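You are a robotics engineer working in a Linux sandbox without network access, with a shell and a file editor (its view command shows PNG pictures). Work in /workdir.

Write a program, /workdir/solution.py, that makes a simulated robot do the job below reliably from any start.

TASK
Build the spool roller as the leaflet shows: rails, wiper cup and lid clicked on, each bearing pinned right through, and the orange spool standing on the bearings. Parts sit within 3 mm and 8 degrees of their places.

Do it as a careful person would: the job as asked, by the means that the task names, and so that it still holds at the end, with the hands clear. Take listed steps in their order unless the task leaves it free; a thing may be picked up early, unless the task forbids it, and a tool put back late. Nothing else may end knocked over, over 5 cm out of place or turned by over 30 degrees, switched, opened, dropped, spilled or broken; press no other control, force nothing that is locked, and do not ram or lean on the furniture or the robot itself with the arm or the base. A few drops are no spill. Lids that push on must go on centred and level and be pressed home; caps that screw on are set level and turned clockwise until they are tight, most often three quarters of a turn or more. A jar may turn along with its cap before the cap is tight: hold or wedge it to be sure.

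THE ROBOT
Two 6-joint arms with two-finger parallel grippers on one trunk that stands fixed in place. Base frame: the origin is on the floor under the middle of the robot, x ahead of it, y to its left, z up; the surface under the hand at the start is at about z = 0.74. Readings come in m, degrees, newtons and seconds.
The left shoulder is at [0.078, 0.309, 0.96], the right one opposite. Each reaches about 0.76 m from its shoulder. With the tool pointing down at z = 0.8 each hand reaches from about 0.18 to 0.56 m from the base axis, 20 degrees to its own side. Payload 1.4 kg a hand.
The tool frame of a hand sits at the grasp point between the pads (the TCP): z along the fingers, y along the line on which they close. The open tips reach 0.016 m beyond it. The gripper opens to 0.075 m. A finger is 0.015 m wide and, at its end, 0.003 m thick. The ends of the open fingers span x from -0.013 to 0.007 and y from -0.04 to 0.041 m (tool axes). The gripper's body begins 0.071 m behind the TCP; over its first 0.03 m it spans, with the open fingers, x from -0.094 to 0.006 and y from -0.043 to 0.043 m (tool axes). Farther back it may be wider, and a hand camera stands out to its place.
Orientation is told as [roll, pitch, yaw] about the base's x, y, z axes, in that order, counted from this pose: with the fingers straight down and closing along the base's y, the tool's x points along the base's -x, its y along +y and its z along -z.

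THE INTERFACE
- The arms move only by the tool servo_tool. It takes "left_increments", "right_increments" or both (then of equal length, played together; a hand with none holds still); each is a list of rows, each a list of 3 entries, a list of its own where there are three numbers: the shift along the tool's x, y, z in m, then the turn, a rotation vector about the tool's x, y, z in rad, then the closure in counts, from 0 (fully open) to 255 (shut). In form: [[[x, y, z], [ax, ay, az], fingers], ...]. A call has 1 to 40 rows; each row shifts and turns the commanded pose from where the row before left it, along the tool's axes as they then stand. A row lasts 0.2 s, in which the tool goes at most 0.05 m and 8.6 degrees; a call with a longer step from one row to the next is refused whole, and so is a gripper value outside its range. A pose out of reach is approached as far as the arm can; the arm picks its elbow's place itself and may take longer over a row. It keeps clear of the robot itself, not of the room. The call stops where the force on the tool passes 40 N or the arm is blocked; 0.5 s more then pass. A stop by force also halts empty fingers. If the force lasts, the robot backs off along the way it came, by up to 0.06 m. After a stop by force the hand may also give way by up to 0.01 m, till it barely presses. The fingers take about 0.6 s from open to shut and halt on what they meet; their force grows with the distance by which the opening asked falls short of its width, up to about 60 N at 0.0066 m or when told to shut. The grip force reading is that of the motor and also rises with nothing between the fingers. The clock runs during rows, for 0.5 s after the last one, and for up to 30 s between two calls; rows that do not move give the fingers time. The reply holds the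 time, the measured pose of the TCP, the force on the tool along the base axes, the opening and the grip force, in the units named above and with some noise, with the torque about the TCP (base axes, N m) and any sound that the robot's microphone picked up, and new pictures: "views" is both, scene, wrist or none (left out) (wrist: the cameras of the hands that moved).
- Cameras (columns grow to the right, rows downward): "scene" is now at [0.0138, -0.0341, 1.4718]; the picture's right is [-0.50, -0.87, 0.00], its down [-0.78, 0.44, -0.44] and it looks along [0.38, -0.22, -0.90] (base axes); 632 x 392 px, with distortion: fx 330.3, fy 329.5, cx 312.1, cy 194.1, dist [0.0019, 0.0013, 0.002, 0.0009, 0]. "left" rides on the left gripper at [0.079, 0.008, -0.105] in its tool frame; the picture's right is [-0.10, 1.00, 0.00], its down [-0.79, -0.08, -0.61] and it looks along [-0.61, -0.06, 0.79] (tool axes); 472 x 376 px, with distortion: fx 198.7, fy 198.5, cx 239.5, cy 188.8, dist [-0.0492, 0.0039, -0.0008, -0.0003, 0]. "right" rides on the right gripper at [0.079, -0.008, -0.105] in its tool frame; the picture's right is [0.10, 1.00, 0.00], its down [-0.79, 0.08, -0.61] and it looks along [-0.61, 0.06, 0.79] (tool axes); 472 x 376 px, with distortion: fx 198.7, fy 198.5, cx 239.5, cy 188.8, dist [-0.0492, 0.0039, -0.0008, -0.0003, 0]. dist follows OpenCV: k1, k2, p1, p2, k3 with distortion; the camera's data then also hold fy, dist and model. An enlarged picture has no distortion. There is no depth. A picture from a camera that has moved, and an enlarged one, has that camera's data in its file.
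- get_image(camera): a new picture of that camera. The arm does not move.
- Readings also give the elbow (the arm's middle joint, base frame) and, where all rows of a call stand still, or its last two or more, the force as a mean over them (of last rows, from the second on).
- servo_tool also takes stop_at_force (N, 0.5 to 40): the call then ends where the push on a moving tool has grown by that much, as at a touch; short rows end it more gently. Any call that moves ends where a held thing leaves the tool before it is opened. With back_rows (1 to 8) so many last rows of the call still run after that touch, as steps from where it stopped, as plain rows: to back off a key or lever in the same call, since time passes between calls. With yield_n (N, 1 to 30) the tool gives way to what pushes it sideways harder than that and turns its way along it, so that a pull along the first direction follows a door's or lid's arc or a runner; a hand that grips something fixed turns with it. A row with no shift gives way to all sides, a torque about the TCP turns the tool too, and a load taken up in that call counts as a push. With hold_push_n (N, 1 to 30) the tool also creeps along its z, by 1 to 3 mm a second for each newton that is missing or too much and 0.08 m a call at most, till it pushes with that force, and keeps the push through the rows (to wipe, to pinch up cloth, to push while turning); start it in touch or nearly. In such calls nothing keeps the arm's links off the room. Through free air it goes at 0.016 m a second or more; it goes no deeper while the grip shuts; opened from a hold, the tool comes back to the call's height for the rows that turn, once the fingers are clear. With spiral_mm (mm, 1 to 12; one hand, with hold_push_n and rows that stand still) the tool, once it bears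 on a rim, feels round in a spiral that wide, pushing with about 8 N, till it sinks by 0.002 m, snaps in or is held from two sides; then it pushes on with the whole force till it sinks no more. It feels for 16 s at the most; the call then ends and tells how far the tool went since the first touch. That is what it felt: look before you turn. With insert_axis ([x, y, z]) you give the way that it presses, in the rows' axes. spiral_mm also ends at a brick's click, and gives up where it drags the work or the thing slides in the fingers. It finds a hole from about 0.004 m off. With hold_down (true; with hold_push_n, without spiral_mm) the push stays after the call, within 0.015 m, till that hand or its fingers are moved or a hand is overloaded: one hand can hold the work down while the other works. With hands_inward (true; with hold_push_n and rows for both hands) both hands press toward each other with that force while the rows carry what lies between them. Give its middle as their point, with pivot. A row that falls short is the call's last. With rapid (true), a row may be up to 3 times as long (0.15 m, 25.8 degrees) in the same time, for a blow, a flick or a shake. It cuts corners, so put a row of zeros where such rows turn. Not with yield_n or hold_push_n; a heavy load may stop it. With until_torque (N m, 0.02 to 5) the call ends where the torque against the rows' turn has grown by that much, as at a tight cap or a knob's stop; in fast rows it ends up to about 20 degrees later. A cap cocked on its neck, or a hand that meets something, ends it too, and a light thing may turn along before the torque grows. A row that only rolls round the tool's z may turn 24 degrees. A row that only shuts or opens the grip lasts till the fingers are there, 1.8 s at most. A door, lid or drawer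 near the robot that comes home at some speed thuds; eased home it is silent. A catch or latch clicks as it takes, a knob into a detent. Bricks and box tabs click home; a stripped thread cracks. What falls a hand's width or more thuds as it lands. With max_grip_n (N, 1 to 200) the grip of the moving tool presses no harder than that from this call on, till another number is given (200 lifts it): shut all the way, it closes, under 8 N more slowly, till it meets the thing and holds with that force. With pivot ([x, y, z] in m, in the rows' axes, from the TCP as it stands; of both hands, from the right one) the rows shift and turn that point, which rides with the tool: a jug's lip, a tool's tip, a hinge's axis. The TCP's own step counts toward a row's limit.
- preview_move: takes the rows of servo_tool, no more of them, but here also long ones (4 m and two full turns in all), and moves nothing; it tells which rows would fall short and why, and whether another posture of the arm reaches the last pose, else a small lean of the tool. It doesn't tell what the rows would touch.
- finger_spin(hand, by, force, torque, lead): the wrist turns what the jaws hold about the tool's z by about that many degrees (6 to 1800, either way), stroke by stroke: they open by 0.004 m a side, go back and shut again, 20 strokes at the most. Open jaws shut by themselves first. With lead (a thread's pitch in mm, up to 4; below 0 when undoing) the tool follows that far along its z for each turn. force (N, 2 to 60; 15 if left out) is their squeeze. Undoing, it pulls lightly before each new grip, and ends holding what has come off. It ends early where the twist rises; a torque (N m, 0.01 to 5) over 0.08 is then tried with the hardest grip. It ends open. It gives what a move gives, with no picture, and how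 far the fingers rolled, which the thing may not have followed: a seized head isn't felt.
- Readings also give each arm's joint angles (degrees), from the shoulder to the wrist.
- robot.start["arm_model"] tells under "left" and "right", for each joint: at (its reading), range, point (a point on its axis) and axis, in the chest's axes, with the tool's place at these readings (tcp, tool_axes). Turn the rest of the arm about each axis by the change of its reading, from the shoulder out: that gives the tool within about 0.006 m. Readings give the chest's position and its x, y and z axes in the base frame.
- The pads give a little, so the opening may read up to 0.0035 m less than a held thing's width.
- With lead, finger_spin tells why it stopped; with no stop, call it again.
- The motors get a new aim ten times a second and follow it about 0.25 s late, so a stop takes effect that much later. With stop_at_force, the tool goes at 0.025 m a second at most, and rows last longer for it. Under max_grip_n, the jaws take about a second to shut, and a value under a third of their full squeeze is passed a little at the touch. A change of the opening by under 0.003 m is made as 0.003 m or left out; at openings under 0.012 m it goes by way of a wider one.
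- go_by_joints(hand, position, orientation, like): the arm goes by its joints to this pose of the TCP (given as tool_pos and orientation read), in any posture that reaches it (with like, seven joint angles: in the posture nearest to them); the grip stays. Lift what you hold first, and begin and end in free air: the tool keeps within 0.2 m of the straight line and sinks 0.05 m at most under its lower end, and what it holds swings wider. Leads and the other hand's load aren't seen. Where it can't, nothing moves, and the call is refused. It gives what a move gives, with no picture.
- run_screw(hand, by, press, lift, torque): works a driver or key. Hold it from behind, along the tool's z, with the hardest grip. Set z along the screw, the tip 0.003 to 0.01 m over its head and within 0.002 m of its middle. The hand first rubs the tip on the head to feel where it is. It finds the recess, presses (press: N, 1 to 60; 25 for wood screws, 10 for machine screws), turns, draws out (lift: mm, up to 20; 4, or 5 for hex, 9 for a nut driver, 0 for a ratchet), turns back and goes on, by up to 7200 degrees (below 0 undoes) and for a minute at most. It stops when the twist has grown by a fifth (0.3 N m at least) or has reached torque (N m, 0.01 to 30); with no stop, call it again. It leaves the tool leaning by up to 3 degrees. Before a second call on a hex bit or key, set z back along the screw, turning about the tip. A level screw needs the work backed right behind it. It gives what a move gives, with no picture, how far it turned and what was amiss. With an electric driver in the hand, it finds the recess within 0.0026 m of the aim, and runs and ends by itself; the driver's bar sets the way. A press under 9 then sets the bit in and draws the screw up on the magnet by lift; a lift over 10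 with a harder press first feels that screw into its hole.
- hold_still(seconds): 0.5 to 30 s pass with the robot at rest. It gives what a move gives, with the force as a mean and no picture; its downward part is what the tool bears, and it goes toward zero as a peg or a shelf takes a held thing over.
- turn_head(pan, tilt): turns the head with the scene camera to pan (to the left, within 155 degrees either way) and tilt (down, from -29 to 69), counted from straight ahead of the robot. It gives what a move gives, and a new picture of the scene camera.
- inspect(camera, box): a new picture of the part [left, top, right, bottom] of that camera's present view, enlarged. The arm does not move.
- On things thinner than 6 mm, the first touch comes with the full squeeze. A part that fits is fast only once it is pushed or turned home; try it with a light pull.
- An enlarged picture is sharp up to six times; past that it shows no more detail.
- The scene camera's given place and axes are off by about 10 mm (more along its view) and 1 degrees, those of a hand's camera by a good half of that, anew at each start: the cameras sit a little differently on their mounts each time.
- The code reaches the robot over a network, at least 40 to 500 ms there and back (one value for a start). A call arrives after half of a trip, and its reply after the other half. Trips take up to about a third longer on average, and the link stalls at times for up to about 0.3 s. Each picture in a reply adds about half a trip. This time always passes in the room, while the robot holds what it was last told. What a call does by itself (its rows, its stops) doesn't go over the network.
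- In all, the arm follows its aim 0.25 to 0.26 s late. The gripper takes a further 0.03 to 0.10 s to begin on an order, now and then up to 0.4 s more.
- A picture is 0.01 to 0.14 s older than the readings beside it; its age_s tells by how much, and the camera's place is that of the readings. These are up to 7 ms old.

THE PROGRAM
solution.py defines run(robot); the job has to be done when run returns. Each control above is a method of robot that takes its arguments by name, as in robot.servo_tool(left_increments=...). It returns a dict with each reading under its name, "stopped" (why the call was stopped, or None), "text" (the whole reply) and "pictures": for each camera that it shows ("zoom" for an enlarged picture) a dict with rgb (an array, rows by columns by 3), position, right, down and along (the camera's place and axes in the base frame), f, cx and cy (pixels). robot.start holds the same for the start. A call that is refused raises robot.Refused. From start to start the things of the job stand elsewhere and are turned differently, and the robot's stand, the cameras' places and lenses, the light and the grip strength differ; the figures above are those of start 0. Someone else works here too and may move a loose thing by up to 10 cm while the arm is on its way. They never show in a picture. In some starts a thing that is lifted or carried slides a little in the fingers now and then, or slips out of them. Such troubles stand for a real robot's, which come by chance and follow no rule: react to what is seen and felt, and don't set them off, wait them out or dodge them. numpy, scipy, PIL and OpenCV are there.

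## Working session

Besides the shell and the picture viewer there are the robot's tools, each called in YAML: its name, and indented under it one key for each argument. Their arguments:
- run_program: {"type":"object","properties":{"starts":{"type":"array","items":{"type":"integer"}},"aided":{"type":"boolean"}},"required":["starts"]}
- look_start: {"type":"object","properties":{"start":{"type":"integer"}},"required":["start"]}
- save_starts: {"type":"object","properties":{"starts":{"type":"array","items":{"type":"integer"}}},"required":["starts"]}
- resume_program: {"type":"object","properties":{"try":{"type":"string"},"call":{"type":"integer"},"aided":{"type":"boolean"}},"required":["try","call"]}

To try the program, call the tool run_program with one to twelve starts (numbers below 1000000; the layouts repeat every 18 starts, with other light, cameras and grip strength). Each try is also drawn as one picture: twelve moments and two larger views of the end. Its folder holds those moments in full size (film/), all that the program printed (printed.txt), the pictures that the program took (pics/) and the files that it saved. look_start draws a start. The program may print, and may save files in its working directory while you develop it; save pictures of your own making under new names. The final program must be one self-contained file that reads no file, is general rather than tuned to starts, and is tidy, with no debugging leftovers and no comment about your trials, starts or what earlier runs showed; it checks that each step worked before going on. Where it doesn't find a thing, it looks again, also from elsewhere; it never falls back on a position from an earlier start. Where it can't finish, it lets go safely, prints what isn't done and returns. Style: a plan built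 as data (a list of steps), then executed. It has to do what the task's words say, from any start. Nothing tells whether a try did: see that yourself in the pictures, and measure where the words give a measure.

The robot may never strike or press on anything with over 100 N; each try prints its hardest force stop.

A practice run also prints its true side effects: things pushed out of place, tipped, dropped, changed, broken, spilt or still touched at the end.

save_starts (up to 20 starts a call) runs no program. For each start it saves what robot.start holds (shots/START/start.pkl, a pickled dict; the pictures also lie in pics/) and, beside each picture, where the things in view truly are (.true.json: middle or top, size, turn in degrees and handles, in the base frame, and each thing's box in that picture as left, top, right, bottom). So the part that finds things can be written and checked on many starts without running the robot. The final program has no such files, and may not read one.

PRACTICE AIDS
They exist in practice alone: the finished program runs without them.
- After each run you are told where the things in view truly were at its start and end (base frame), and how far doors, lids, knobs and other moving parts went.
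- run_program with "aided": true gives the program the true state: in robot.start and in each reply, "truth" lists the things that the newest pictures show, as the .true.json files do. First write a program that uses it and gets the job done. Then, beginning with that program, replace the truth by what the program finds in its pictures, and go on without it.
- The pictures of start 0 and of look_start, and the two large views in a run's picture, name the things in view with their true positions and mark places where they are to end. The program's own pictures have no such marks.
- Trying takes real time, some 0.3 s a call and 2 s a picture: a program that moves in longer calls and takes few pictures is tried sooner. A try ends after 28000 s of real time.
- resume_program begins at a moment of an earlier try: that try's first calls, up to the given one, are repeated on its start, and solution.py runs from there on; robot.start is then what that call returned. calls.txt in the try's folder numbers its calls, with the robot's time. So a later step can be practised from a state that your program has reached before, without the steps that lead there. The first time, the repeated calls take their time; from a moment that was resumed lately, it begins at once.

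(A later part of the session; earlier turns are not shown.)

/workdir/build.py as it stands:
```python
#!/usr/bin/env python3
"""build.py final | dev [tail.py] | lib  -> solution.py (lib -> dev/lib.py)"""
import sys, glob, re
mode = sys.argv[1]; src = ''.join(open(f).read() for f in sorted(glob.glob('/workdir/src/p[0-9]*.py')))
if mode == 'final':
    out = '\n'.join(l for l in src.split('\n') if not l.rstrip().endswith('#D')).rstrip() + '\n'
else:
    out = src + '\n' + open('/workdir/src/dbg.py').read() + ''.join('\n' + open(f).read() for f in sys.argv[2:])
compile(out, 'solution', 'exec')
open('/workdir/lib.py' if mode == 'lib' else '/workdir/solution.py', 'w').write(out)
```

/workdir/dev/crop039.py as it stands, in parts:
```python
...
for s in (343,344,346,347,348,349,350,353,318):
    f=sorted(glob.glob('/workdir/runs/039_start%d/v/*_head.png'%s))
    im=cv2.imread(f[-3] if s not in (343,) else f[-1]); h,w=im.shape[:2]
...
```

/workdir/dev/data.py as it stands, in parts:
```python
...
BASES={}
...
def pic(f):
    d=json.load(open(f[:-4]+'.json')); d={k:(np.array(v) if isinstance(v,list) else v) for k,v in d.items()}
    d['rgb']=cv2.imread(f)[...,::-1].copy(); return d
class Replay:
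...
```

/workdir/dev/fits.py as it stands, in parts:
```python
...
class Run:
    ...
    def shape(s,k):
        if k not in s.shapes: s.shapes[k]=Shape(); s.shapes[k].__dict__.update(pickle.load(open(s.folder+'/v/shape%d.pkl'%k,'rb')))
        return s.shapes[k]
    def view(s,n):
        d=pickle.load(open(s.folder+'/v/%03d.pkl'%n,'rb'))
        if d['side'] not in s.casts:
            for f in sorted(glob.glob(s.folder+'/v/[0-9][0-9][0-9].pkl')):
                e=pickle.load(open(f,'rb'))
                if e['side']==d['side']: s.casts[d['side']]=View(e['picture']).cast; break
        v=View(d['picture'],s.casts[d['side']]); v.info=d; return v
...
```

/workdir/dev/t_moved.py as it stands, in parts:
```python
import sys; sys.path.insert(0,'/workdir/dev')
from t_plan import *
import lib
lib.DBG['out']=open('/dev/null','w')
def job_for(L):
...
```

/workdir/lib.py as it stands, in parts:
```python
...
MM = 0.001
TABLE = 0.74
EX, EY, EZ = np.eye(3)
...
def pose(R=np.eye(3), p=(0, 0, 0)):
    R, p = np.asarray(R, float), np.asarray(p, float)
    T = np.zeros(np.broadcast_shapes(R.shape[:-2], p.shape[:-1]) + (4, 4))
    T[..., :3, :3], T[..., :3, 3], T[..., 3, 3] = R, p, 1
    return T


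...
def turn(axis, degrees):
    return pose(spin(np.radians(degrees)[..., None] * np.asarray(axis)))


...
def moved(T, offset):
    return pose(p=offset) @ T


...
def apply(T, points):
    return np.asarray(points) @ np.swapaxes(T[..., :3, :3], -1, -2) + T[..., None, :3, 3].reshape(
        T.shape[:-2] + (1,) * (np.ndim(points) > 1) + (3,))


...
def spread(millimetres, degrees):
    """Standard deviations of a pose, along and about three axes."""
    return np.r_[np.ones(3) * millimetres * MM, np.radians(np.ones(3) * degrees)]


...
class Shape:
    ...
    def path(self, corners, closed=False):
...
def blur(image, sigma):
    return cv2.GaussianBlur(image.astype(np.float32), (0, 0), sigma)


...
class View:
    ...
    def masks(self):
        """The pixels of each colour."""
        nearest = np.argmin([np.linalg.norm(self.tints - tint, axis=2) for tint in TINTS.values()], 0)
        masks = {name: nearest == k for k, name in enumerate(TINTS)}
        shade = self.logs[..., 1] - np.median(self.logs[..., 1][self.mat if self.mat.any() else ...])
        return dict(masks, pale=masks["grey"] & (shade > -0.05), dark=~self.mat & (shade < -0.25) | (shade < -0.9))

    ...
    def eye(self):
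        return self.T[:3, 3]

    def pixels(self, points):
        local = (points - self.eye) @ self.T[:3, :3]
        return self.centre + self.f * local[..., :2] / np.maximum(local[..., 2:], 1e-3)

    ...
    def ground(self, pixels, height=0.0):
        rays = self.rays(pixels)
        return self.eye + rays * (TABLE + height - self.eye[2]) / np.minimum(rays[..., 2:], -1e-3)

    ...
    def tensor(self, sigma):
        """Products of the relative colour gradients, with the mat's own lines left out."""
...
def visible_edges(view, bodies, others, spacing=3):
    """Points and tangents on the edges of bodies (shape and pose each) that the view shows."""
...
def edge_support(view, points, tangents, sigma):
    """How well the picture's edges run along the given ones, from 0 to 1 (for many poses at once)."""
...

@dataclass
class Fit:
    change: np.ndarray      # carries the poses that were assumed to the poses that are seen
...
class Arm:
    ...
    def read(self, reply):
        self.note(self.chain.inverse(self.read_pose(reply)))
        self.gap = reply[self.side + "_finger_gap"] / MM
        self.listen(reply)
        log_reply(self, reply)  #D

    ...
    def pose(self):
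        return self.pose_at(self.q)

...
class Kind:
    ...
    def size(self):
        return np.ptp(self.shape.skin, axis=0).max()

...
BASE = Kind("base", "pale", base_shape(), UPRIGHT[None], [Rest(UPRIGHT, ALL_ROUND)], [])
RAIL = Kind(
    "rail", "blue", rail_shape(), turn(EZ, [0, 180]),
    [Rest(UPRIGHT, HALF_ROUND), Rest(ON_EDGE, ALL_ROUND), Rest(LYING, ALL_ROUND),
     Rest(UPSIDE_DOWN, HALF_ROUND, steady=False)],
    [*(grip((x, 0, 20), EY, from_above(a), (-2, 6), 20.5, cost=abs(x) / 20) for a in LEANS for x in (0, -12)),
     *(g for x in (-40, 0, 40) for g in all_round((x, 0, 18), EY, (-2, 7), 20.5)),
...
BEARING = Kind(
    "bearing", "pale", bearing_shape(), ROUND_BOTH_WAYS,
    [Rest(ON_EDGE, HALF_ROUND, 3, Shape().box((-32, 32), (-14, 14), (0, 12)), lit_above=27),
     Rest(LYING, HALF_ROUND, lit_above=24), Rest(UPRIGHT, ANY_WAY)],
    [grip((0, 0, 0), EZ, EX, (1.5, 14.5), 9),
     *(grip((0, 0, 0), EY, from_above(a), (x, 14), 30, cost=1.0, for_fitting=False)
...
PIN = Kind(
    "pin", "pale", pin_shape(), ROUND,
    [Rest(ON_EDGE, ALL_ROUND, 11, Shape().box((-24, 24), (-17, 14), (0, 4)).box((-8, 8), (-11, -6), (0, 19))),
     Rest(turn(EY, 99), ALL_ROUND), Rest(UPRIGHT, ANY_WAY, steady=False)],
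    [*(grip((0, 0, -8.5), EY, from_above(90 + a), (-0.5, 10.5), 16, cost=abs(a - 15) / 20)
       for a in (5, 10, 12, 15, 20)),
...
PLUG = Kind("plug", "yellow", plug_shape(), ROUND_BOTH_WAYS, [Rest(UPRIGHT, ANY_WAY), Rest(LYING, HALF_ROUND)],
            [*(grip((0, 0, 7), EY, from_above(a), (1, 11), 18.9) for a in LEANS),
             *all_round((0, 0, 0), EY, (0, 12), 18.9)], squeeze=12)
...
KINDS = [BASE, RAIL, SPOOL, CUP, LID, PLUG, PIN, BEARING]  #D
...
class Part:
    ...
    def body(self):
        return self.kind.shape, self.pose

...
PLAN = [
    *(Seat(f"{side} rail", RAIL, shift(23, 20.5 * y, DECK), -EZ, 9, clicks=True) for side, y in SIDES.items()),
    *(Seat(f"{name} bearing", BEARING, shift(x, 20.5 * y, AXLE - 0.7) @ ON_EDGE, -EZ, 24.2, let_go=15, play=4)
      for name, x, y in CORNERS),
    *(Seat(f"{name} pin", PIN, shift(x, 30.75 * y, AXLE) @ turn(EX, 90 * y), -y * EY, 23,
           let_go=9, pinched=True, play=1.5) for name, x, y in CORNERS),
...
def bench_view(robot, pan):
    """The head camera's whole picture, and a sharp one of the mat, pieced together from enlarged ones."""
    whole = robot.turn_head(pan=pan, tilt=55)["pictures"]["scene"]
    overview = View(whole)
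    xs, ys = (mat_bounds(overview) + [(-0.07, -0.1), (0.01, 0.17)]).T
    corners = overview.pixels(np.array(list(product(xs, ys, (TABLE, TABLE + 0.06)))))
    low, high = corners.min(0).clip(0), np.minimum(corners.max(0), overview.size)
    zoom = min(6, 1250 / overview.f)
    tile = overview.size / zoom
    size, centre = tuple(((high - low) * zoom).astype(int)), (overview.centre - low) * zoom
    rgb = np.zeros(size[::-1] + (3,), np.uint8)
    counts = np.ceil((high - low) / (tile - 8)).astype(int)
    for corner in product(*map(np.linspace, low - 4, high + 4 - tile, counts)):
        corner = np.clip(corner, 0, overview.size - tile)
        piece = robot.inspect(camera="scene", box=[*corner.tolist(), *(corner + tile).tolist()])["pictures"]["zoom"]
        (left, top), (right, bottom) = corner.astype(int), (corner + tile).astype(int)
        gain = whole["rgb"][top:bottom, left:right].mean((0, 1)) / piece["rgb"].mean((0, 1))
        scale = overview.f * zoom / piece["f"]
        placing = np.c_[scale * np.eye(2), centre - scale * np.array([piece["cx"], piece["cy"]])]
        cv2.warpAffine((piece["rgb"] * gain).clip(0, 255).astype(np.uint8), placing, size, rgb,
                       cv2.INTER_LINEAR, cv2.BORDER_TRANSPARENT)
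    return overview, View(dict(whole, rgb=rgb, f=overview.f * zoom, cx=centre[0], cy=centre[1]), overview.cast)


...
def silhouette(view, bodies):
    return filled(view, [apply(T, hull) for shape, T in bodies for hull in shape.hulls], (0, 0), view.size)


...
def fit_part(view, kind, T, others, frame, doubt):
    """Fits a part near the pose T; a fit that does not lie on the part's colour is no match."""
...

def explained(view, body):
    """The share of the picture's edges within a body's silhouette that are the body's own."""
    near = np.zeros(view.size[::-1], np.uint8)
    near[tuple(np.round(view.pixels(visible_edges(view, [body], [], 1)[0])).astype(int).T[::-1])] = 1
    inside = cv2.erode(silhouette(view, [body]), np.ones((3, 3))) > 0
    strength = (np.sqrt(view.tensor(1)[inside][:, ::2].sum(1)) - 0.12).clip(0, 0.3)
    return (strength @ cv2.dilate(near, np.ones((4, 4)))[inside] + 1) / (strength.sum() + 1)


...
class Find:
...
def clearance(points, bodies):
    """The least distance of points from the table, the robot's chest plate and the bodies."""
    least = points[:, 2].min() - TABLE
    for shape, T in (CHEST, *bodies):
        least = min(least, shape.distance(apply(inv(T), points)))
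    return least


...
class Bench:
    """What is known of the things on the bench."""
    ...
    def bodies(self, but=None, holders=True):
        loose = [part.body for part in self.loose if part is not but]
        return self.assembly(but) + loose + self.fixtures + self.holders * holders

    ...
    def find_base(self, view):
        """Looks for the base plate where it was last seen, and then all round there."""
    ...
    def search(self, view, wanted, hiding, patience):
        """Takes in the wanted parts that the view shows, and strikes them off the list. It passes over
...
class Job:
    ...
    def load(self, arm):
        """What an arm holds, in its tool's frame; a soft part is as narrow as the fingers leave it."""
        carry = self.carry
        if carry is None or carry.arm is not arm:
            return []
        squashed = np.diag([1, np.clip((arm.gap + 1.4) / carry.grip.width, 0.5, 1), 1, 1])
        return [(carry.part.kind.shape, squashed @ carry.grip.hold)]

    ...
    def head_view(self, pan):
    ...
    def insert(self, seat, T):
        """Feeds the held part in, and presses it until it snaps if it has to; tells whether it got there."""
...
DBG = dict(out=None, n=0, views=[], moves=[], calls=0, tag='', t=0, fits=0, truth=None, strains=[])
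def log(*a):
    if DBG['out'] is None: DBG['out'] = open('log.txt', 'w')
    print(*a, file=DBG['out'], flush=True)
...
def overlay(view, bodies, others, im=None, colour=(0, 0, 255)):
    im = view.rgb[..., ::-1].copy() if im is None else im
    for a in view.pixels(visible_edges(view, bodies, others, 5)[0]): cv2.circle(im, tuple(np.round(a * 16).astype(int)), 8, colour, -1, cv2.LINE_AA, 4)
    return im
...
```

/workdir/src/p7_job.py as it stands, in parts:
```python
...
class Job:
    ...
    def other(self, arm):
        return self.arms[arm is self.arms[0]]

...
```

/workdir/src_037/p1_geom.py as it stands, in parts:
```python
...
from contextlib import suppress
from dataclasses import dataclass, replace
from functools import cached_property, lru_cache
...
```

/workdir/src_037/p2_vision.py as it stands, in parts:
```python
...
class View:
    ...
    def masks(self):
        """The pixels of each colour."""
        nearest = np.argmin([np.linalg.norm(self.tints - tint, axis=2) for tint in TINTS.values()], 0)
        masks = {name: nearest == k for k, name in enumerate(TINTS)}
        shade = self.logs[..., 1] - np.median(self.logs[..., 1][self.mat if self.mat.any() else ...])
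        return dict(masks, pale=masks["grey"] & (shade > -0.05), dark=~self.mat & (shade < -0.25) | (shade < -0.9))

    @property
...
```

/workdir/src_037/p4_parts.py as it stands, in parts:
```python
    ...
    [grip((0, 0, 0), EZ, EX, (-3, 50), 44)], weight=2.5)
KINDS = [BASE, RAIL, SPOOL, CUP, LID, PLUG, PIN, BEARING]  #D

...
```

View /tmp/m.png

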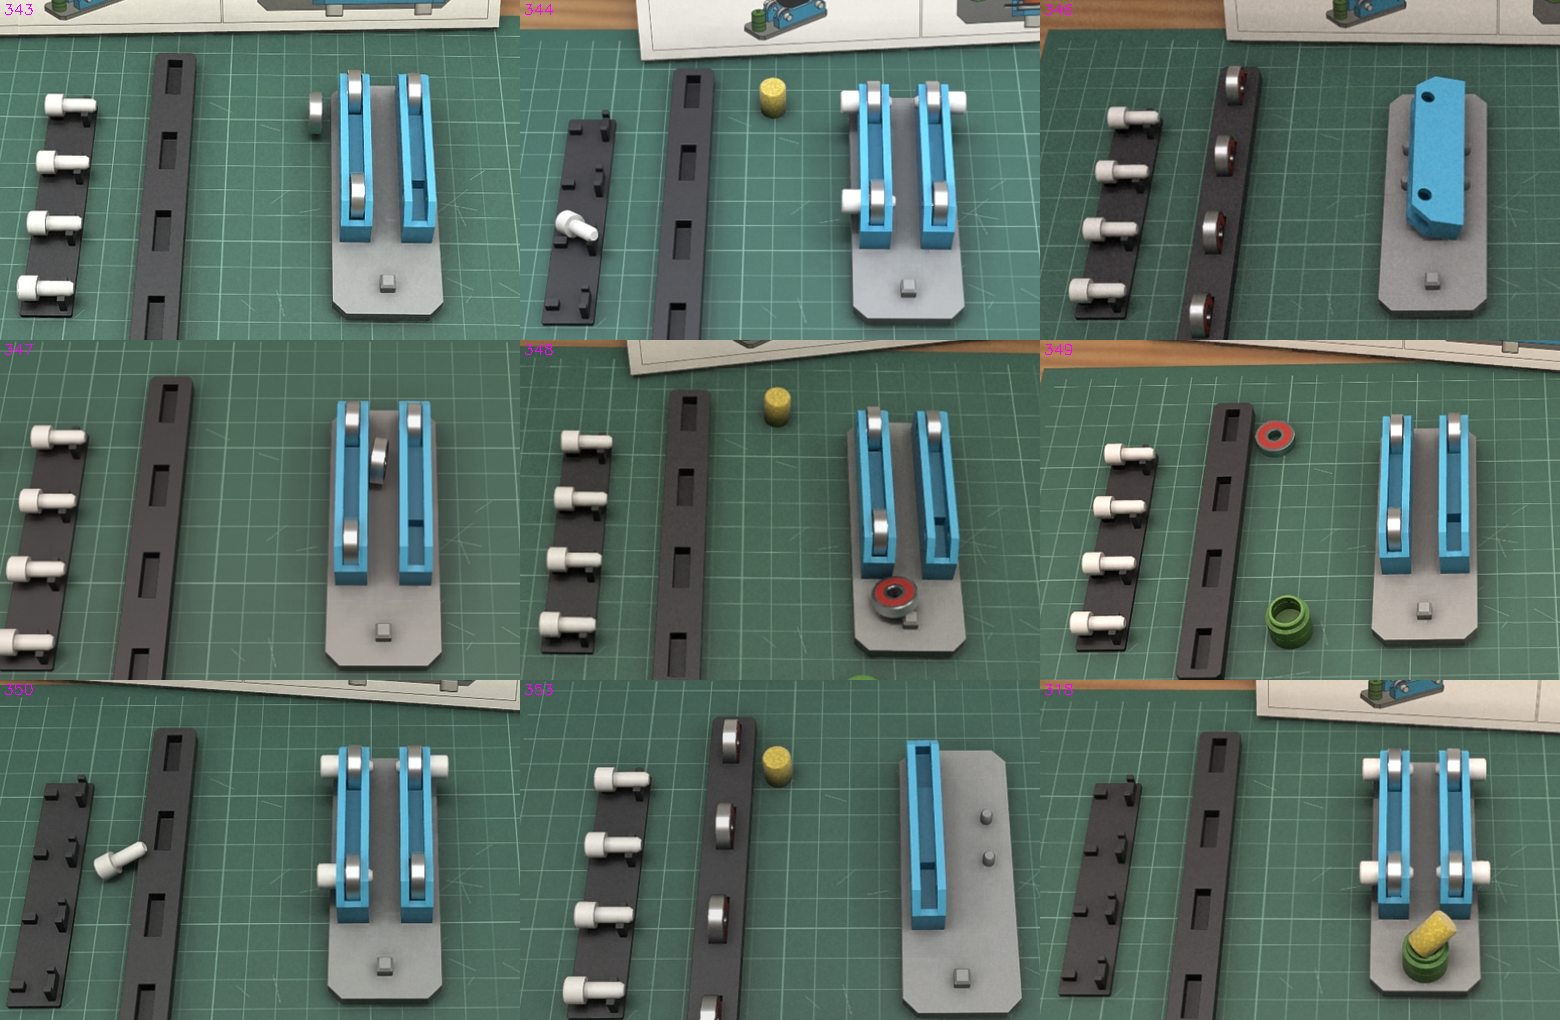

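```bash
cd /workdir && ls runs/039_start348/pics | sed -n 1,30p | tr '\n' ' '; ls runs/039_start348/pics | wc -l; grep -h TRUTH runs/039_start{343,344,346,347,348,349,350,353,318}/log.txt | sort -u | grep -v "tilt 0" | cut -c1-120 | head -20; grep -n -A14 "== wiper lid" runs/039_start320/log.txt | grep -E "==|TROUBLE" ; tail -150 runs/039_start320/log.txt | grep -E "press|insert|seated|heard|feed" | cut -c1-120 | head -50
```

```text
000_left.json 000_left.png 000_right.json 000_right.png 000_scene.json 000_scene.png 006_scene.json 006_scene.png 007_zoom.json 007_zoom.png 008_zoom.json 008_zoom.png 009_zoom.json 009_zoom.png 010_zoom.json 010_zoom.png 011_zoom.json 011_zoom.png 012_zoom.json 012_zoom.png 017_zoom.json 017_zoom.png 018_zoom.json 018_zoom.png 020_zoom.json 020_zoom.png 023_zoom.json 023_zoom.png 029_zoom.json 029_zoom.png 294
TRUTH ball bearing [ 17.68 139.01  18.03] yaw 0.0 tilt 90
TRUTH ball bearing [ 57.59 -30.31  38.03] yaw -1.0 tilt 90
TRUTH ball bearing [ 57.72 -30.18  38.03] yaw -1.0 tilt 90
TRUTH ball bearing [ 57.72 -30.33  38.03] yaw -1.0 tilt 90
TRUTH ball bearing [ 59.11 -25.49  38.04] yaw 0.0 tilt 90
TRUTH ball bearing [ 59.17 -25.44  38.04] yaw 0.0 tilt 90
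TRUTH ball bearing [ 59.23 -25.82  38.04] yaw 0.0 tilt 90
TRUTH ball bearing [ 63.4  -26.54  38.02] yaw 180.0 tilt 90
TRUTH ball bearing [ 63.58 -26.4   38.02] yaw 180.0 tilt 90
TRUTH ball bearing [ 65.71 -17.7   38.03] yaw -1.0 tilt 90
TRUTH ball bearing [ 65.72 -17.76  38.03] yaw -1.0 tilt 90
TRUTH ball bearing [ 65.8  -17.54  38.03] yaw -1.0 tilt 90
TRUTH ball bearing [ 81.68 139.01  18.03] yaw 0.0 tilt 90
TRUTH ball bearing [ 84.11 112.51   4.04] yaw 72.0 tilt 180
TRUTH ball bearing [ 84.17 112.56   4.04] yaw 72.0 tilt 180
TRUTH ball bearing [ 84.23 112.18   4.04] yaw 72.0 tilt 180
TRUTH ball bearing [ 88.67 139.73  18.03] yaw 0.0 tilt 90
TRUTH ball bearing [ 96.57 153.43  18.04] yaw 0.0 tilt 90
TRUTH ball bearing [-110.32  139.01   18.03] yaw 0.0 tilt 90
TRUTH ball bearing [-16.2   23.46  38.03] yaw 0.0 tilt 90
1346:== wiper lid t 1047.6 call 662
1392:== wiper lid t 1094.2 call 687
   !! 1094.2 None ['heard: snap']
  seated? wiper lid match 0.85 [-0.31 -0.33  0.47]
  seated? wiper lid match 0.86 [-0.66 -0.63  0.83]
   feed left 15.9 [-1.02  0.58  0.  ] strain 3.5 stalls 0 rot [-0.2   0.2   0.06]
   feed left 15.9 [-0.04  1.12  0.  ] strain 5.6 stalls 1 rot [-0.18  0.07  0.1 ]
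   feed left 7.2 [-1.64 -1.59 -0.  ] strain 3.3 stalls 0 rot [-0.48  0.45 -0.03]
   feed left 7.2 [ 0.29 -0.02 -0.  ] strain 2.3 stalls 1 rot [ 0.11 -0.02 -0.04]
   feed left 8.7 [ 0.11 -0.4  -0.  ] strain 5.1 stalls 2 rot [ 0.31 -0.3  -0.02]
   feed left 1.5 [ 0.56 -0.55 -0.  ] strain 3.2 stalls 0 rot [-0.18  0.07  0.01]
   feed left 1.6 [ 0.55 -0.15 -0.  ] strain 3.7 stalls 1 rot [-0.08  0.08  0.06]
   feed left 1.5 [-0.18 -0.74 -0.  ] strain 5.0 stalls 2 rot [ 0.11 -0.11  0.01]
  insert spool True left 0.2 clicks 0
  seated? spool match 0.85 [ 0.2  -1.78 -0.15]
```

```bash
cd /workdir && sed -n 1380,1470p runs/039_start320/log.txt | grep -vE "fit match|stamp|mat [0-9]|learn" | cut -c1-140; grep -nE "pick look|fit match.*n 1[0-9][0-9][0-9] |== |TROUBLE|held up" runs/039_start320/log.txt | awk '/== right rail/{c++} c>=1' | head -30 | cut -c1-130
```

```text
   settle [-0.2   2.05 -0.58]
   settle [-0.82  0.72 -1.66]
  view 98 right wiper lid t 1089.8 call 683
   colour 0.75
   colour 0.74
DROP wiper lid mouth from [-71.12  -1.56  63.94] t 1089.8
   !! 1094.2 None ['heard: snap']
   gap after 4.6
TROUBLE wiper lid the lid has left the fingers
== wiper lid t 1094.2 call 687
   way rise (40, 40) spare 1.9 52
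   !! 1097.3 stopped in row 7 (right hand): the held thing left the tool; the commanded pose is now the measured one ['stopped in row 7 (rig
   way rise (20, 20) spare 3.5 44
  head view 99
TRUTH green wiper lid [-67.12 -14.9   47.04] yaw -69.0 tilt 0
  found spool [ 438.15 -200.44  815.94] 0.79 z [ 0. -1. -0.]
  head view 100
  head view 101
   way rise (0, 0) spare 10.0 39
  view 102 left wiper lid t 1132.1 call 731
   way rise (0, 0) spare 10.0 18
  view 103 left wiper lid t 1136.7 call 733
   way rise (0, 0) spare 10.0 17
  view 104 left wiper lid t 1141.3 call 735
   way rise (0, 0) spare 10.0 11
  view 105 left wiper lid t 1144.6 call 737
   way rise (0, 0) spare 10.0 23
   way rise (0, 0) spare 10.0 42
  view 106 right wiper lid t 1160.1 call 741
   way rise (0, 0) spare 10.0 19
  view 107 right wiper lid t 1165.0 call 743
   way rise (0, 0) spare 10.0 23
  view 108 right wiper lid t 1170.7 call 745
   way rise (0, 0) spare 5.5 22
  view 109 right wiper lid t 1176.3 call 747
   way rise (0, 0) spare 9.4 27
   way rise (20, 20) spare 2.2 47
  view 110 right wiper lid t 1193.9 call 751
   colour 0.98
  seated? wiper lid match 0.85 [-0.31 -0.33  0.47]
  view 111 right wiper lid t 1193.9 call 752
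   colour 0.98
  seated? wiper lid match 0.86 [-0.66 -0.63  0.83]
== spool t 1193.9 call 752
   route [np.int32(0), np.int32(2), 3] 2
  plan right cost 0.9 [ 438.15 -200.44  815.94] stop None
   way rise (40, 40) spare 1.5 27
  view 112 right spool t 1203.9 call 755
212:== right rail t 127.6 call 64
222:  pick look rail match 0.93 [-0.03 -0.01 -0.03]
238:TROUBLE right rail the rail has left the fingers
239:== right rail t 167.2 call 84
345:  pick look rail match 0.92 [-0.07  0.09 -0.03]
396:== far left bearing t 234.9 call 127
409:  pick look bearing match 0.77 [ 0.25  0.47 -0.04]
426:   fit match 0.93 n 1203 surprise 4.6 [-0.43 -0.04  1.26 -0.15 -0.24  0.  ]
442:== near left bearing t 285.1 call 157
453:  pick look bearing match 0.81 [ 0.17  0.34 -0.06]
483:   fit match 0.83 n 1040 surprise 0.0 [ 0.03 -0.01 -0.   -0.   -0.    0.02]
487:== far right bearing t 324.1 call 185
497:  pick look bearing match 0.84 [ 0.55  0.32 -0.02]
515:   fit match 0.81 n 1286 surprise 3.6 [-1.11 -0.77  0.42  0.19 -0.15 -0.06]
533:== near right bearing t 363.1 call 216
542:  pick look bearing match 0.89 [ 0.52  0.06 -0.01]
561:   fit match 0.76 n 1095 surprise 1.3 [ 0.04 -0.49  0.04 -0.21 -0.02 -0.  ]
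573:   fit match 0.80 n 1068 surprise 0.0 [ 0.04 -0.12 -0.   -0.   -0.   -0.06]
577:== far left pin t 397.5 call 247
589:  pick look pin match 0.90 [ 0.07  0.65 -0.04]
597:TROUBLE far left pin the pin has left the fingers
598:== far left pin t 418.5 call 261
606:   fit match 0.74 n 1835 surprise 0.0 [-0.13  0.05 -0.    0.    0.   -0.02]
668:  pick look pin match 0.91 [-0.06  0.59 -0.02]
738:   fit match 0.81 n 1149 surprise 0.1 [ 0.23  0.86  0.   -0.    0.    0.15]
742:== near left pin t 495.3 call 321
753:  pick look pin match 0.93 [-0.06  0.57 -0.02]
810:   fit match 0.76 n 1214 surprise 0.0 [ 0.04  0.21 -0.   -0.    0.   -0.03]
827:   fit match 0.73 n 1261 surprise 0.0 [-0.    0.45 -0.   -0.   -0.   -0.24]
831:== far right pin t 571.9 call 380
```

```bash
cd /workdir && cat > dev/mk_stray.py <<'E'
"""Rebuilds the last head view of the runs with the known bodies, for the stray finder."""
import sys; sys.path.insert(0,'/workdir/dev')
from data import *
import lib
lib.DBG['out']=open('/dev/null','w'); lib.keep_head=lambda v:None
CASES={343:(5,BEARING),344:(9,PIN),346:(0,RAIL),347:(5,BEARING),348:(5,BEARING),349:(5,BEARING),350:(9,PIN),353:(0,RAIL),318:(11,PLUG)}
for s,(n,kind) in CASES.items():
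    folder='/workdir/runs/039_start%d'%s
    calls={int(l.split()[0]):l.split()[3] for l in open(folder+'/calls.txt') if l[0].isdigit()}
    heads=[k for k,v in calls.items() if v=='turn_head']
    def replay(k):
        r=Replay(folder); r.files=[f for f in r.files if int(f.split('/')[-1].split('_')[0])>=k]; r.files.sort(key=lambda f:int(f.split('/')[-1].split('_')[0])); return r
    job=Job.__new__(Job); b=job.bench=Bench(); job.robot=replay(heads[0])
    v=job.head_view(0); wanted=[BASE]+[x.kind for x in PLAN]; b.search(v,wanted,[],0)
    def pan(k):
        p=pic(glob.glob(folder+'/pics/%03d_scene.png'%k)[0]); return abs(p['along'][1])
    last=[k for k in heads if pan(k)<.1][-1]
    job.robot=replay(last); v=job.head_view(0)
    for x in PLAN[:n]: b.built[x]=x.pose
    b.loose=[]; b.find_base(v)
    wanted=[x.kind for x in PLAN[n:]]; wanted.remove(kind); b.search(v,wanted,[],0)
    print(s,kind.name,[k.name for k in wanted],b.base[:3,3])
    pickle.dump(dict(view=v,kind=kind.name,base=b.base,n=n,loose=[(p.kind.name,p.pose) for p in b.loose],holders=b.holders,fixtures=b.fixtures,bounds=b.bounds),open('/tmp/stray_%d.pkl'%s,'wb'))
E
python3 build.py lib; cd dev; python3 mk_stray.py
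```

```text
Traceback (most recent call last):
  File "/workdir/dev/mk_stray.py", line 17, in <module>
    last=[k for k in heads if pan(k)<.1][-1]
                              ~~~^^^
  File "/workdir/dev/mk_stray.py", line 16, in pan
    p=pic(glob.glob(folder+'/pics/%03d_scene.png'%k)[0]); return abs(p['along'][1])
          ~~~~~~~~~~~~~~~~~~~~~~~~~~~~~~~~~~~~~~~~~~^^^
IndexError: list index out of range
```

```bash
cd /workdir && grep turn_head runs/039_start343/calls.txt | tr '\n' ' '; ls runs/039_start343/pics | grep scene.png | tr '\n' ' '; ls runs/039_start343/pics | grep png | tail -50 | tr '\n' ' '
```

```text
5 17.6 s turn_head 169 258.9 s turn_head 209 312.5 s turn_head 217 319.5 s turn_head 225 326.2 s turn_head 000_scene.png 007_scene.png 190_scene.png 194_scene.png 201_scene.png 237_scene.png 244_scene.png 245_scene.png 252_scene.png 253_scene.png 260_scene.png 120_zoom.png 127_zoom.png 130_zoom.png 134_zoom.png 144_zoom.png 147_zoom.png 155_zoom.png 157_zoom.png 161_zoom.png 169_zoom.png 172_zoom.png 185_zoom.png 190_scene.png 194_scene.png 195_zoom.png 196_zoom.png 197_zoom.png 198_zoom.png 199_zoom.png 200_zoom.png 201_scene.png 204_zoom.png 216_zoom.png 218_zoom.png 223_zoom.png 233_zoom.png 237_scene.png 238_zoom.png 239_zoom.png 240_zoom.png 241_zoom.png 242_zoom.png 243_zoom.png 244_scene.png 245_scene.png 246_zoom.png 247_zoom.png 248_zoom.png 249_zoom.png 250_zoom.png 251_zoom.png 252_scene.png 253_scene.png 254_zoom.png 255_zoom.png 256_zoom.png 257_zoom.png 258_zoom.png 259_zoom.png 260_scene.png 
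```

```bash
cd /workdir && python3 - <<'E'
p='dev/mk_stray.py'; s=open(p).read()
a=s.index("    calls={"); b=s.index("    def replay")
s=s[:a]+"    nums=lambda pat:sorted(int(f.split('/')[-1].split('_')[0]) for f in glob.glob(folder+'/pics/*_%s.png'%pat)); zooms=nums('zoom'); heads=[k for k in nums('scene') if k and k+1 in zooms and k+2 in zooms]\n"+s[b:]
open(p,'w').write(s)
E
cd dev; python3 mk_stray.py
```

```text
343 bearing [] [ 0.48 -0.06  0.74]
344 pin [] [ 0.52 -0.07  0.74]
346 rail ['rail'] [0.52 0.04 0.74]
347 bearing [] [0.39 0.   0.74]
348 bearing [] [ 0.48 -0.1   0.74]
349 bearing [] [0.54 0.04 0.74]
350 pin [] [0.45 0.   0.74]
353 rail ['rail'] [ 0.38 -0.05  0.74]
318 plug [] [ 0.48 -0.01  0.74]
```

```bash
cd /workdir && cat >> src/p5_survey.py <<'E'


def strange_spots(view, kind, known, bounds):
    """A few pixels, likeliest first, around which there are edges in a kind's colour that no known body explains."""
    scale = view.f / (view.eye[2] - TABLE) / 1.3
    brush = cv2.getStructuringElement(cv2.MORPH_ELLIPSE, (2 * round(1.3 * MM * scale) + 1,) * 2)
    plain = silhouette(view, [body for body in known if body[0] not in (BASE.shape, RAIL.shape)])
    plain = cv2.dilate(plain | drawing(view, known), brush, iterations=2)
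    own = view.masks[kind.colour] | view.masks["orange"] * (kind is BEARING)
    own = cv2.dilate(cv2.morphologyEx(own.astype(np.uint8), cv2.MORPH_OPEN, brush), brush)
    points = view.ground(np.dstack(np.indices(own.shape)[::-1]))[..., :2]
    strange = (own > plain) * edge_strength(view) * ((bounds[0] < points) & (points < bounds[1])).all(2)
    density = blur(strange, 0.25 * kind.size * scale)
    peaks = np.argwhere((density == ndimage.maximum_filter(density, 15)) & (density > 0.3 * density.max()))
    show_strange(view, strange, density)  #D
    return peaks[np.argsort(-density[tuple(peaks.T)])[:3], ::-1]


def sunk(view, kind, T, known):
    """The pose moved along the line of sight, to where the part comes down on the table or on known bodies."""
    middle = apply(T, kind.centre)
    ways = [view.ground(view.pixels(middle), height * MM) - middle for height in range(100, 0, -1)]
    skin = apply(T, kind.shape.skin)
    return moved(T, next((way for way in ways if clearance(skin + way, known) < -MM), ways[-1]))


def stray_poses(view, kind, pixel, known):
    """The likeliest poses of a part that lies anyhow near a pixel, on or against the known bodies."""
    middle, step = view.ground(pixel, 20 * MM), kind.size / 20
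    offsets = step * np.array(list(product(range(-9, 10), repeat=2))) @ view.T[:3, :2].T
    sigma = max(1, round(0.6 * step * view.f / np.linalg.norm(middle - view.eye)))
    guesses = []
    for yaw, tilt in [(0, 0), (0, 180), *product(range(0, 360, 18), range(18, 180, 18))]:
        T = moved(turn(EZ, yaw) @ turn(EX, tilt) @ pose(p=-kind.centre), middle)
        points, tangents = visible_edges(view, [(kind.shape, T)], [], 2 * sigma)
        support = edge_support(view, points + offsets[:, None], tangents, sigma)
        guesses.append((support.max(), moved(T, offsets[support.argmax()])))
    finds = []
    for _, T in sorted(guesses, key=lambda guess: -guess[0])[:12]:
        T = sunk(view, kind, T, known)
        found = fit_part(view, kind, T, known, pose(view.T[:3, :3], apply(T, kind.centre)),
                         spread((step / MM, step / MM, 0.01), 9))
        T = sunk(view, kind, found.change @ T, known)
        score = (2 * found.match + explained(view, (kind.shape, T))) / 3 if found.count >= 20 else 0
        log("     stray", kind.name, apply(T, kind.centre) / MM, T[:3, 2], "%.2f %.2f score %.2f" % (_, found.match, score))  #D
        finds.append(Find(score, Part(kind, T), []))
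    return sorted(finds, key=lambda find: -find.score)
E
python3 - <<'E'
p='src/p5_survey.py'; s=open(p).read()
old=s[s.index('def explained(view, body):'):s.index('@dataclass\nclass Find')]
new='''def drawing(view, bodies):
    """The pixels on the edges of bodies."""
    mask = np.zeros(view.size[::-1], np.uint8)
    mask[tuple(np.round(view.pixels(visible_edges(view, bodies, [], 1)[0])).astype(int).T[::-1])] = 1
    return mask


def edge_strength(view):
    return (np.sqrt(view.tensor(1)[..., ::2].sum(2)) - 0.12).clip(0, 0.3)


def explained(view, body):
    """The share of the picture's edges within a body's silhouette that are the body's own."""
    inside = cv2.erode(silhouette(view, [body]), np.ones((3, 3))) > 0
    strength = edge_strength(view)[inside]
    return (strength @ cv2.dilate(drawing(view, [body]), np.ones((4, 4)))[inside] + 1) / (strength.sum() + 1)


'''
s=s.replace(old,new); open(p,'w').write(s)
E
cat >> src/dbg.py <<'E'
def show_strange(view, strange, density): DBG['strange'] = strange
E
python3 build.py lib && cat > dev/t_stray.py <<'E'
import sys; sys.path.insert(0,'/workdir/dev')
from data import *
import lib
lib.DBG['out']=open('/tmp/stray.log','w')
K={k.name:k for k in KINDS}; ims=[]
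for s in (343,344,346,347,348,349,350,353,318):
    d=pickle.load(open('/tmp/stray_%d.pkl'%s,'rb')); v=d['view']; kind=K[d['kind']]
    b=Bench(); b.base=d['base']; b.holders=d['holders']; b.fixtures=d['fixtures']; b.bounds=d['bounds']; b.loose=[Part(K[n],T) for n,T in d['loose']]
    for x in PLAN[:d['n']]: b.built[x]=x.pose
    t=time.time(); known=b.bodies(); lib.log('==',s)
    spots=strange_spots(v,kind,b.bodies(holders=False),b.bounds); best=None
    for px in spots:
        f=stray_poses(v,kind,px,known)
        print(s,kind.name,px,[('%.2f'%x.score,np.round((x.part.middle-b.base[:3,3])/MM).tolist(),np.round(x.part.pose[:3,2],1).tolist()) for x in f[:2]],'%.0fs'%(time.time()-t))
        if best is None or f[0].score>best.score: best=f[0]
    im=overlay(v,[best.part.body],[],colour=(255,0,255)); c=v.pixels(best.part.middle).astype(int)
    st=v.rgb[...,::-1].copy(); st[...,2]=np.maximum(st[...,2]*.5,lib.DBG['strange']*850); st[...,:2]//=2
    crop=lambda im:cv2.resize(cv2.getRectSubPix(im,(150,130) if kind is not RAIL else (240,208),tuple(map(float,c))),(300,260),interpolation=cv2.INTER_CUBIC)
    ims.append(np.hstack([crop(im),crop(st)]))
cv2.imwrite('/tmp/m.png',np.vstack([np.hstack(ims[k:k+3]) for k in (0,3,6)]))
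E
cd dev && python3 t_stray.py
```

```text
343 bearing [801 142] [('0.60', [43.0, 35.0, 37.0], [0.0, 1.0, -0.0]), ('0.59', [40.0, 35.0, 36.0], [0.0, 1.0, -0.0])] 6s
343 bearing [517  69] [('0.63', [139.0, 254.0, 13.0], [0.8, 0.0, 0.6]), ('0.62', [139.0, 254.0, 13.0], [-0.8, -0.0, -0.6])] 12s
343 bearing [775  65] [('0.88', [152.0, 55.0, 15.0], [0.8, 0.0, 0.6]), ('0.88', [152.0, 54.0, 15.0], [0.8, 0.0, 0.6])] 17s
344 pin [511 249] [('0.74', [-28.0, 218.0, 19.0], [-0.6, -0.7, 0.4]), ('0.69', [-37.0, 214.0, 34.0], [0.2, -0.4, -0.9])] 4s
346 rail [866 225] [('0.81', [26.0, -0.0, 25.0], [-0.0, 1.0, 0.3]), ('0.80', [26.0, -0.0, 25.0], [-0.0, 1.0, 0.3])] 7s
347 bearing [949 183] [('0.72', [47.0, -6.0, 25.0], [0.0, 1.0, -0.0]), ('0.72', [47.0, -6.0, 25.0], [-0.0, -1.0, 0.0])] 5s
348 bearing [857 299] [('0.77', [-56.0, 9.0, 20.0], [0.3, 0.2, 0.9]), ('0.77', [-56.0, 10.0, 20.0], [0.3, 0.2, 0.9])] 6s
348 bearing [828 319] [('0.80', [-64.0, 33.0, 25.0], [0.0, -1.0, 0.1]), ('0.80', [-64.0, 33.0, 25.0], [0.0, 1.0, -0.1])] 11s
348 bearing [822 300] [('0.77', [-56.0, 10.0, 20.0], [-0.3, -0.2, -0.9]), ('0.77', [-56.0, 10.0, 20.0], [0.3, 0.2, 0.9])] 17s
349 bearing [851 266] [('0.72', [-49.0, -16.0, 41.0], [-0.8, -0.0, -0.5]), ('0.71', [-49.0, -16.0, 41.0], [0.8, 0.0, 0.5])] 6s
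349 bearing [847 133] [('0.70', [38.0, 6.0, 47.0], [-0.0, 1.0, 0.1]), ('0.70', [39.0, 6.0, 45.0], [0.0, -1.0, -0.1])] 11s
350 pin [652 233] [('0.70', [11.0, 176.0, 12.0], [0.3, -0.9, 0.4]), ('0.63', [7.0, 180.0, 14.0], [0.6, -0.2, -0.8])] 4s
350 pin [1025   81] [('0.54', [143.0, -60.0, 20.0], [-0.6, -0.1, 0.8]), ('0.54', [152.0, -63.0, 15.0], [-0.4, -0.3, -0.8])] 9s
350 pin [982  78] [('0.73', [146.0, -48.0, 23.0], [-0.6, 0.1, 0.8]), ('0.71', [149.0, -54.0, 25.0], [0.6, -0.5, -0.7])] 13s
353 rail [920 235] [('0.88', [20.0, 20.0, 36.0], [0.0, 0.0, 1.0]), ('0.87', [20.0, 20.0, 36.0], [0.0, 0.0, 1.0])] 7s
318 plug [909 294] [('0.69', [-67.0, -9.0, 54.0], [-0.5, 0.1, 0.8]), ('0.68', [-69.0, -4.0, 49.0], [-0.8, 0.6, 0.3])] 4s
318 plug [887 279] [('0.71', [-72.0, -4.0, 53.0], [0.4, -0.7, 0.6]), ('0.70', [-72.0, -4.0, 53.0], [-0.4, 0.7, -0.6])] 7s
```

View /tmp/m.png

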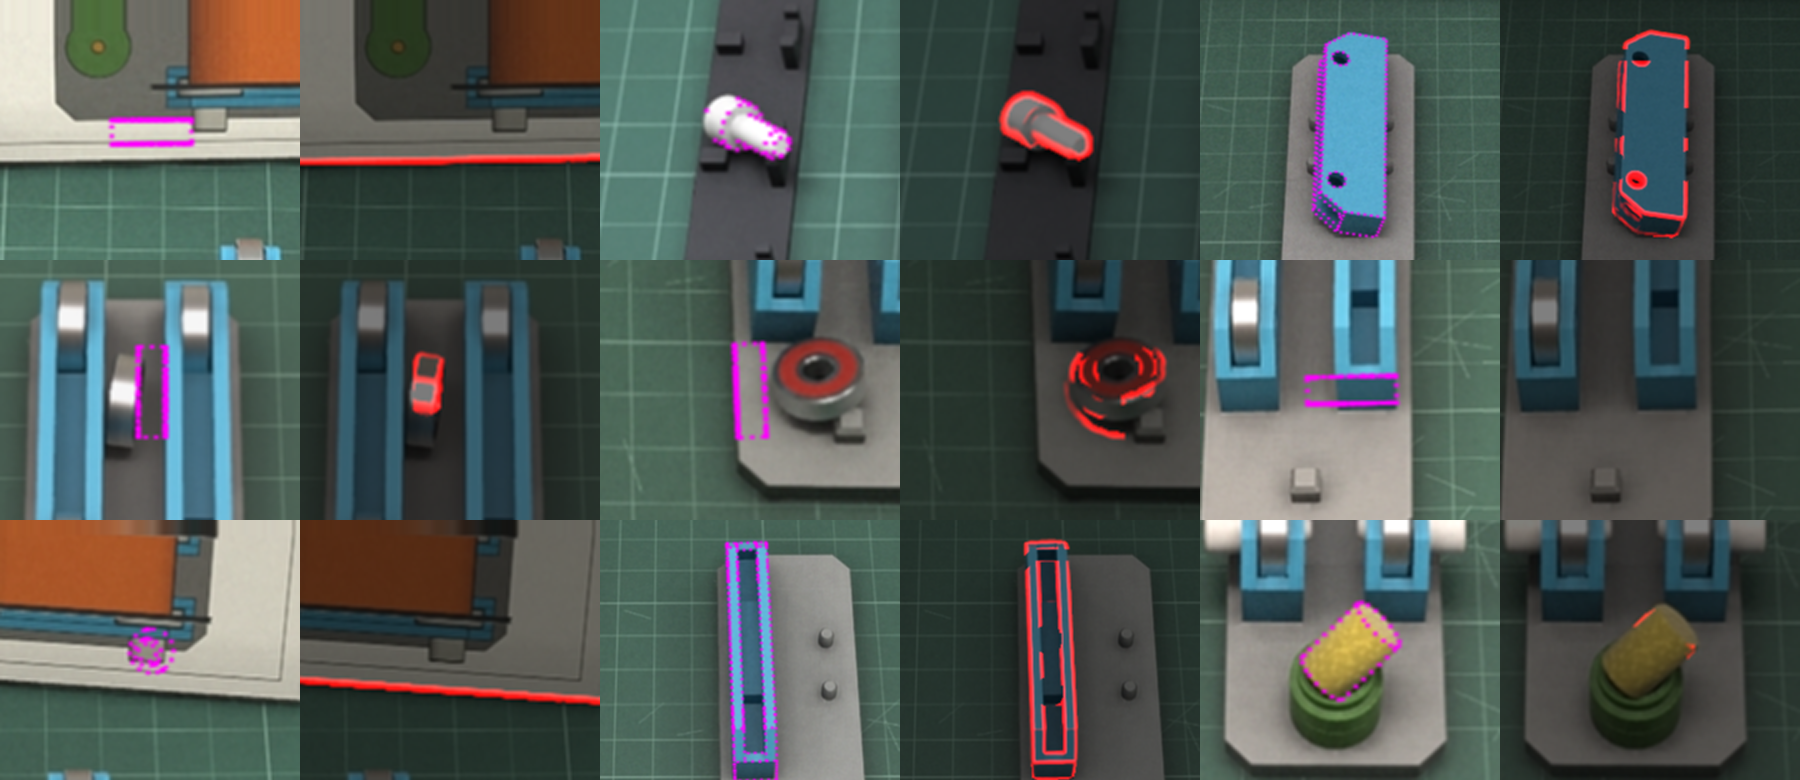

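```bash
cd /workdir && python3 - <<'E'
p='src/p5_survey.py'; s=open(p).read()
s=s[:s.index('def strange_spots')]+'''def strange_pixels(view, kind, known):
    """The pixels on and beside a kind's colour that no known body accounts for."""
    brush = cv2.getStructuringElement(cv2.MORPH_ELLIPSE, (2 * round(MM * view.f / (view.eye[2] - TABLE)) + 1,) * 2)
    unlike = [other.shape for other in KINDS if other.colour != kind.colour or other is BASE]
    plain = cv2.dilate(silhouette(view, [body for body in known if body[0] not in unlike]), brush, iterations=3)
    own = view.masks[kind.colour]
    if kind.colour == "pale":
        plain |= cv2.dilate(drawing(view, known), brush, iterations=2)
        own = own | view.masks["red"]
    return cv2.dilate(cv2.morphologyEx(own.astype(np.uint8), cv2.MORPH_OPEN, brush), brush, iterations=2) > plain


def strange_spots(view, kind, known, bounds):
    """A few points, likeliest first, where the view shows edges that could be those of a stray part."""
    points = view.ground(np.dstack(np.indices(view.size[::-1])[::-1]), 20 * MM)
    within = ((bounds[0] < points[..., :2]) & (points[..., :2] < bounds[1])).all(2)
    density = blur(strange_pixels(view, kind, known) * edge_strength(view) * within,
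                   0.25 * kind.size * view.f / (view.eye[2] - TABLE))
    peaks = (density == ndimage.maximum_filter(density, 15)) & (density > 0.2 * density.max())
    return points[peaks][np.argsort(-density[peaks])[:3]]


def sunk(view, kind, T, known):
    """The pose moved along the line of sight, to where the part comes down on the table or on known bodies."""
    middle = apply(T, kind.centre)
    ways = [view.ground(view.pixels(middle), height * MM) - middle for height in range(100, 0, -1)]
    skin = apply(T, kind.shape.skin)
    return moved(T, next((way for way in ways if clearance(skin + way, known) < -MM), ways[-1]))


def stray_poses(view, kind, middle, known):
    """The likeliest poses of a part that lies anyhow near a point, on or against the known bodies."""
    step, scale = kind.size / 20, view.f / np.linalg.norm(middle - view.eye)
    offsets = step * np.array(list(product(range(-9, 10), repeat=2))) @ view.T[:3, :2].T
    sigma, strange, blind = max(1, round(0.6 * step * scale)), strange_pixels(view, kind, known), copy(view)
    blind.tensors = {sigma: view.tensor(sigma) * strange[..., None]}
    around = np.linalg.norm(np.dstack(np.indices(view.size[::-1])[::-1]) - view.pixels(middle), axis=2)
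    strength = edge_strength(view) * strange * (around < 0.75 * kind.size * scale)
    DBG['strange'] = strength  #D
    guesses = []
    for yaw, tilt in [(0, 0), (0, 180), *product(range(0, 360, 18), range(18, 180, 18))]:
        T = moved(turn(EZ, yaw) @ turn(EX, tilt) @ pose(p=-kind.centre), middle)
        points, tangents = visible_edges(view, [(kind.shape, T)], [], 2 * sigma)
        support = edge_support(blind, points + offsets[:, None], tangents, sigma) * len(points) ** 0.5
        guesses.append((support.max(), moved(T, offsets[support.argmax()])))
    finds = []
    for _, T in sorted(guesses, key=lambda guess: -guess[0])[:16]:
        T = sunk(view, kind, T, known)
        found = fit_part(view, kind, T, known, pose(view.T[:3, :3], apply(T, kind.centre)),
                         spread((step / MM, step / MM, 0.01), 9))
        T = sunk(view, kind, found.change @ T, known)
        covered = cv2.dilate(drawing(view, [(kind.shape, T)]), np.ones((5, 5)))
        score = found.match * (strength * covered).sum() / (strength.sum() + 1)
        log("     stray", kind.name, apply(T, kind.centre) / MM, T[:3, 2], "%.2f %.2f score %.2f" % (_, found.match, score))  #D
        finds.append(Find(score, Part(kind, T), []))
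    return sorted(finds, key=lambda find: -find.score)
'''
open(p,'w').write(s)
p='src/p1_geom.py'; s=open(p).read()
s=s.replace("from dataclasses import","from copy import copy\nfrom dataclasses import"); open(p,'w').write(s)
p='src/p4_parts.py'; s=open(p).read()
s=s.replace("PIN, BEARING]  #D","PIN, BEARING]"); open(p,'w').write(s)
p='src/p2_vision.py'; s=open(p).read()
old='''        return dict(masks, pale=masks["grey"] & (shade > -0.05), dark=~self.mat & (shade < -0.25) | (shade < -0.9))
'''
new='''        return dict(masks, pale=masks["grey"] & (shade > -0.05), dark=~self.mat & (shade < -0.25) | (shade < -0.9),
                    red=(self.tints[..., 0] > 0.4) & (self.tints[..., 1] > -0.35))
'''
assert old in s; s=s.replace(old,new); open(p,'w').write(s)
p='dev/t_stray.py'; s=open(p).read()
s=s.replace("print(s,kind.name,px,","print(s,kind.name,np.round((px-b.base[:3,3])/MM),").replace("f=stray_poses(v,kind,px,known)","f=stray_poses(v,kind,px,b.bodies())").replace("best=f[0]\n","best=f[0]; strange=lib.DBG['strange']\n").replace("lib.DBG['strange']*850","strange*850")
open(p,'w').write(s)
E
sed -i '/^def show_strange/d' src/dbg.py; python3 build.py lib; cd dev; python3 - <<'E'
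import sys; sys.path.insert(0,'/workdir/dev')
from data import *
for s,p in ((349,(.621,.157,.749)),(348,(.425,-.101,.765))):
    d=pickle.load(open('/tmp/stray_%d.pkl'%s,'rb')); v=d['view']; c=v.pixels(np.array(p)-(np.array([*BASES[s%18],TABLE])-d['base'][:3,3])).astype(int)
    print(v.tints[c[1],c[0]-24:c[0]+25:3].T)
E
python3 t_stray.py
```

```text
[[ 0.02 -0.06  0.05  0.55  0.96  0.69  0.11 -0.22 -0.38 -0.38 -0.18  0.21  0.84  0.96  0.42 -0.07 -0.3 ]
 [-0.   -0.07 -0.04 -0.06 -0.11 -0.07 -0.03 -0.11 -0.13 -0.13 -0.1  -0.03 -0.08 -0.1  -0.06 -0.07 -0.12]]
[[-0.01  0.63  1.03  0.95  0.45  0.01 -0.03 -0.    0.   -0.03  0.1   0.65  1.02  0.91  0.32  0.01 -0.  ]
 [ 0.01 -0.01 -0.1  -0.08  0.    0.02 -0.02 -0.01  0.   -0.    0.02 -0.03 -0.11 -0.09 -0.05 -0.03 -0.03]]Traceback (most recent call last):
  File "/workdir/dev/t_stray.py", line 11, in <module>
    spots=strange_spots(v,kind,b.bodies(holders=False),b.bounds); best=None
  File "/workdir/lib.py", line 1334, in strange_spots
    density = blur(strange_pixels(view, kind, known) * edge_strength(view) * within,
                   ~~~~~~~~~~~~~~^^^^^^^^^^^^^^^^^^^
  File "/workdir/lib.py", line 1326, in strange_pixels
    own = own | view.masks["red"]
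                ~~~~~~~~~~^^^^^^^
KeyError: 'red'
```

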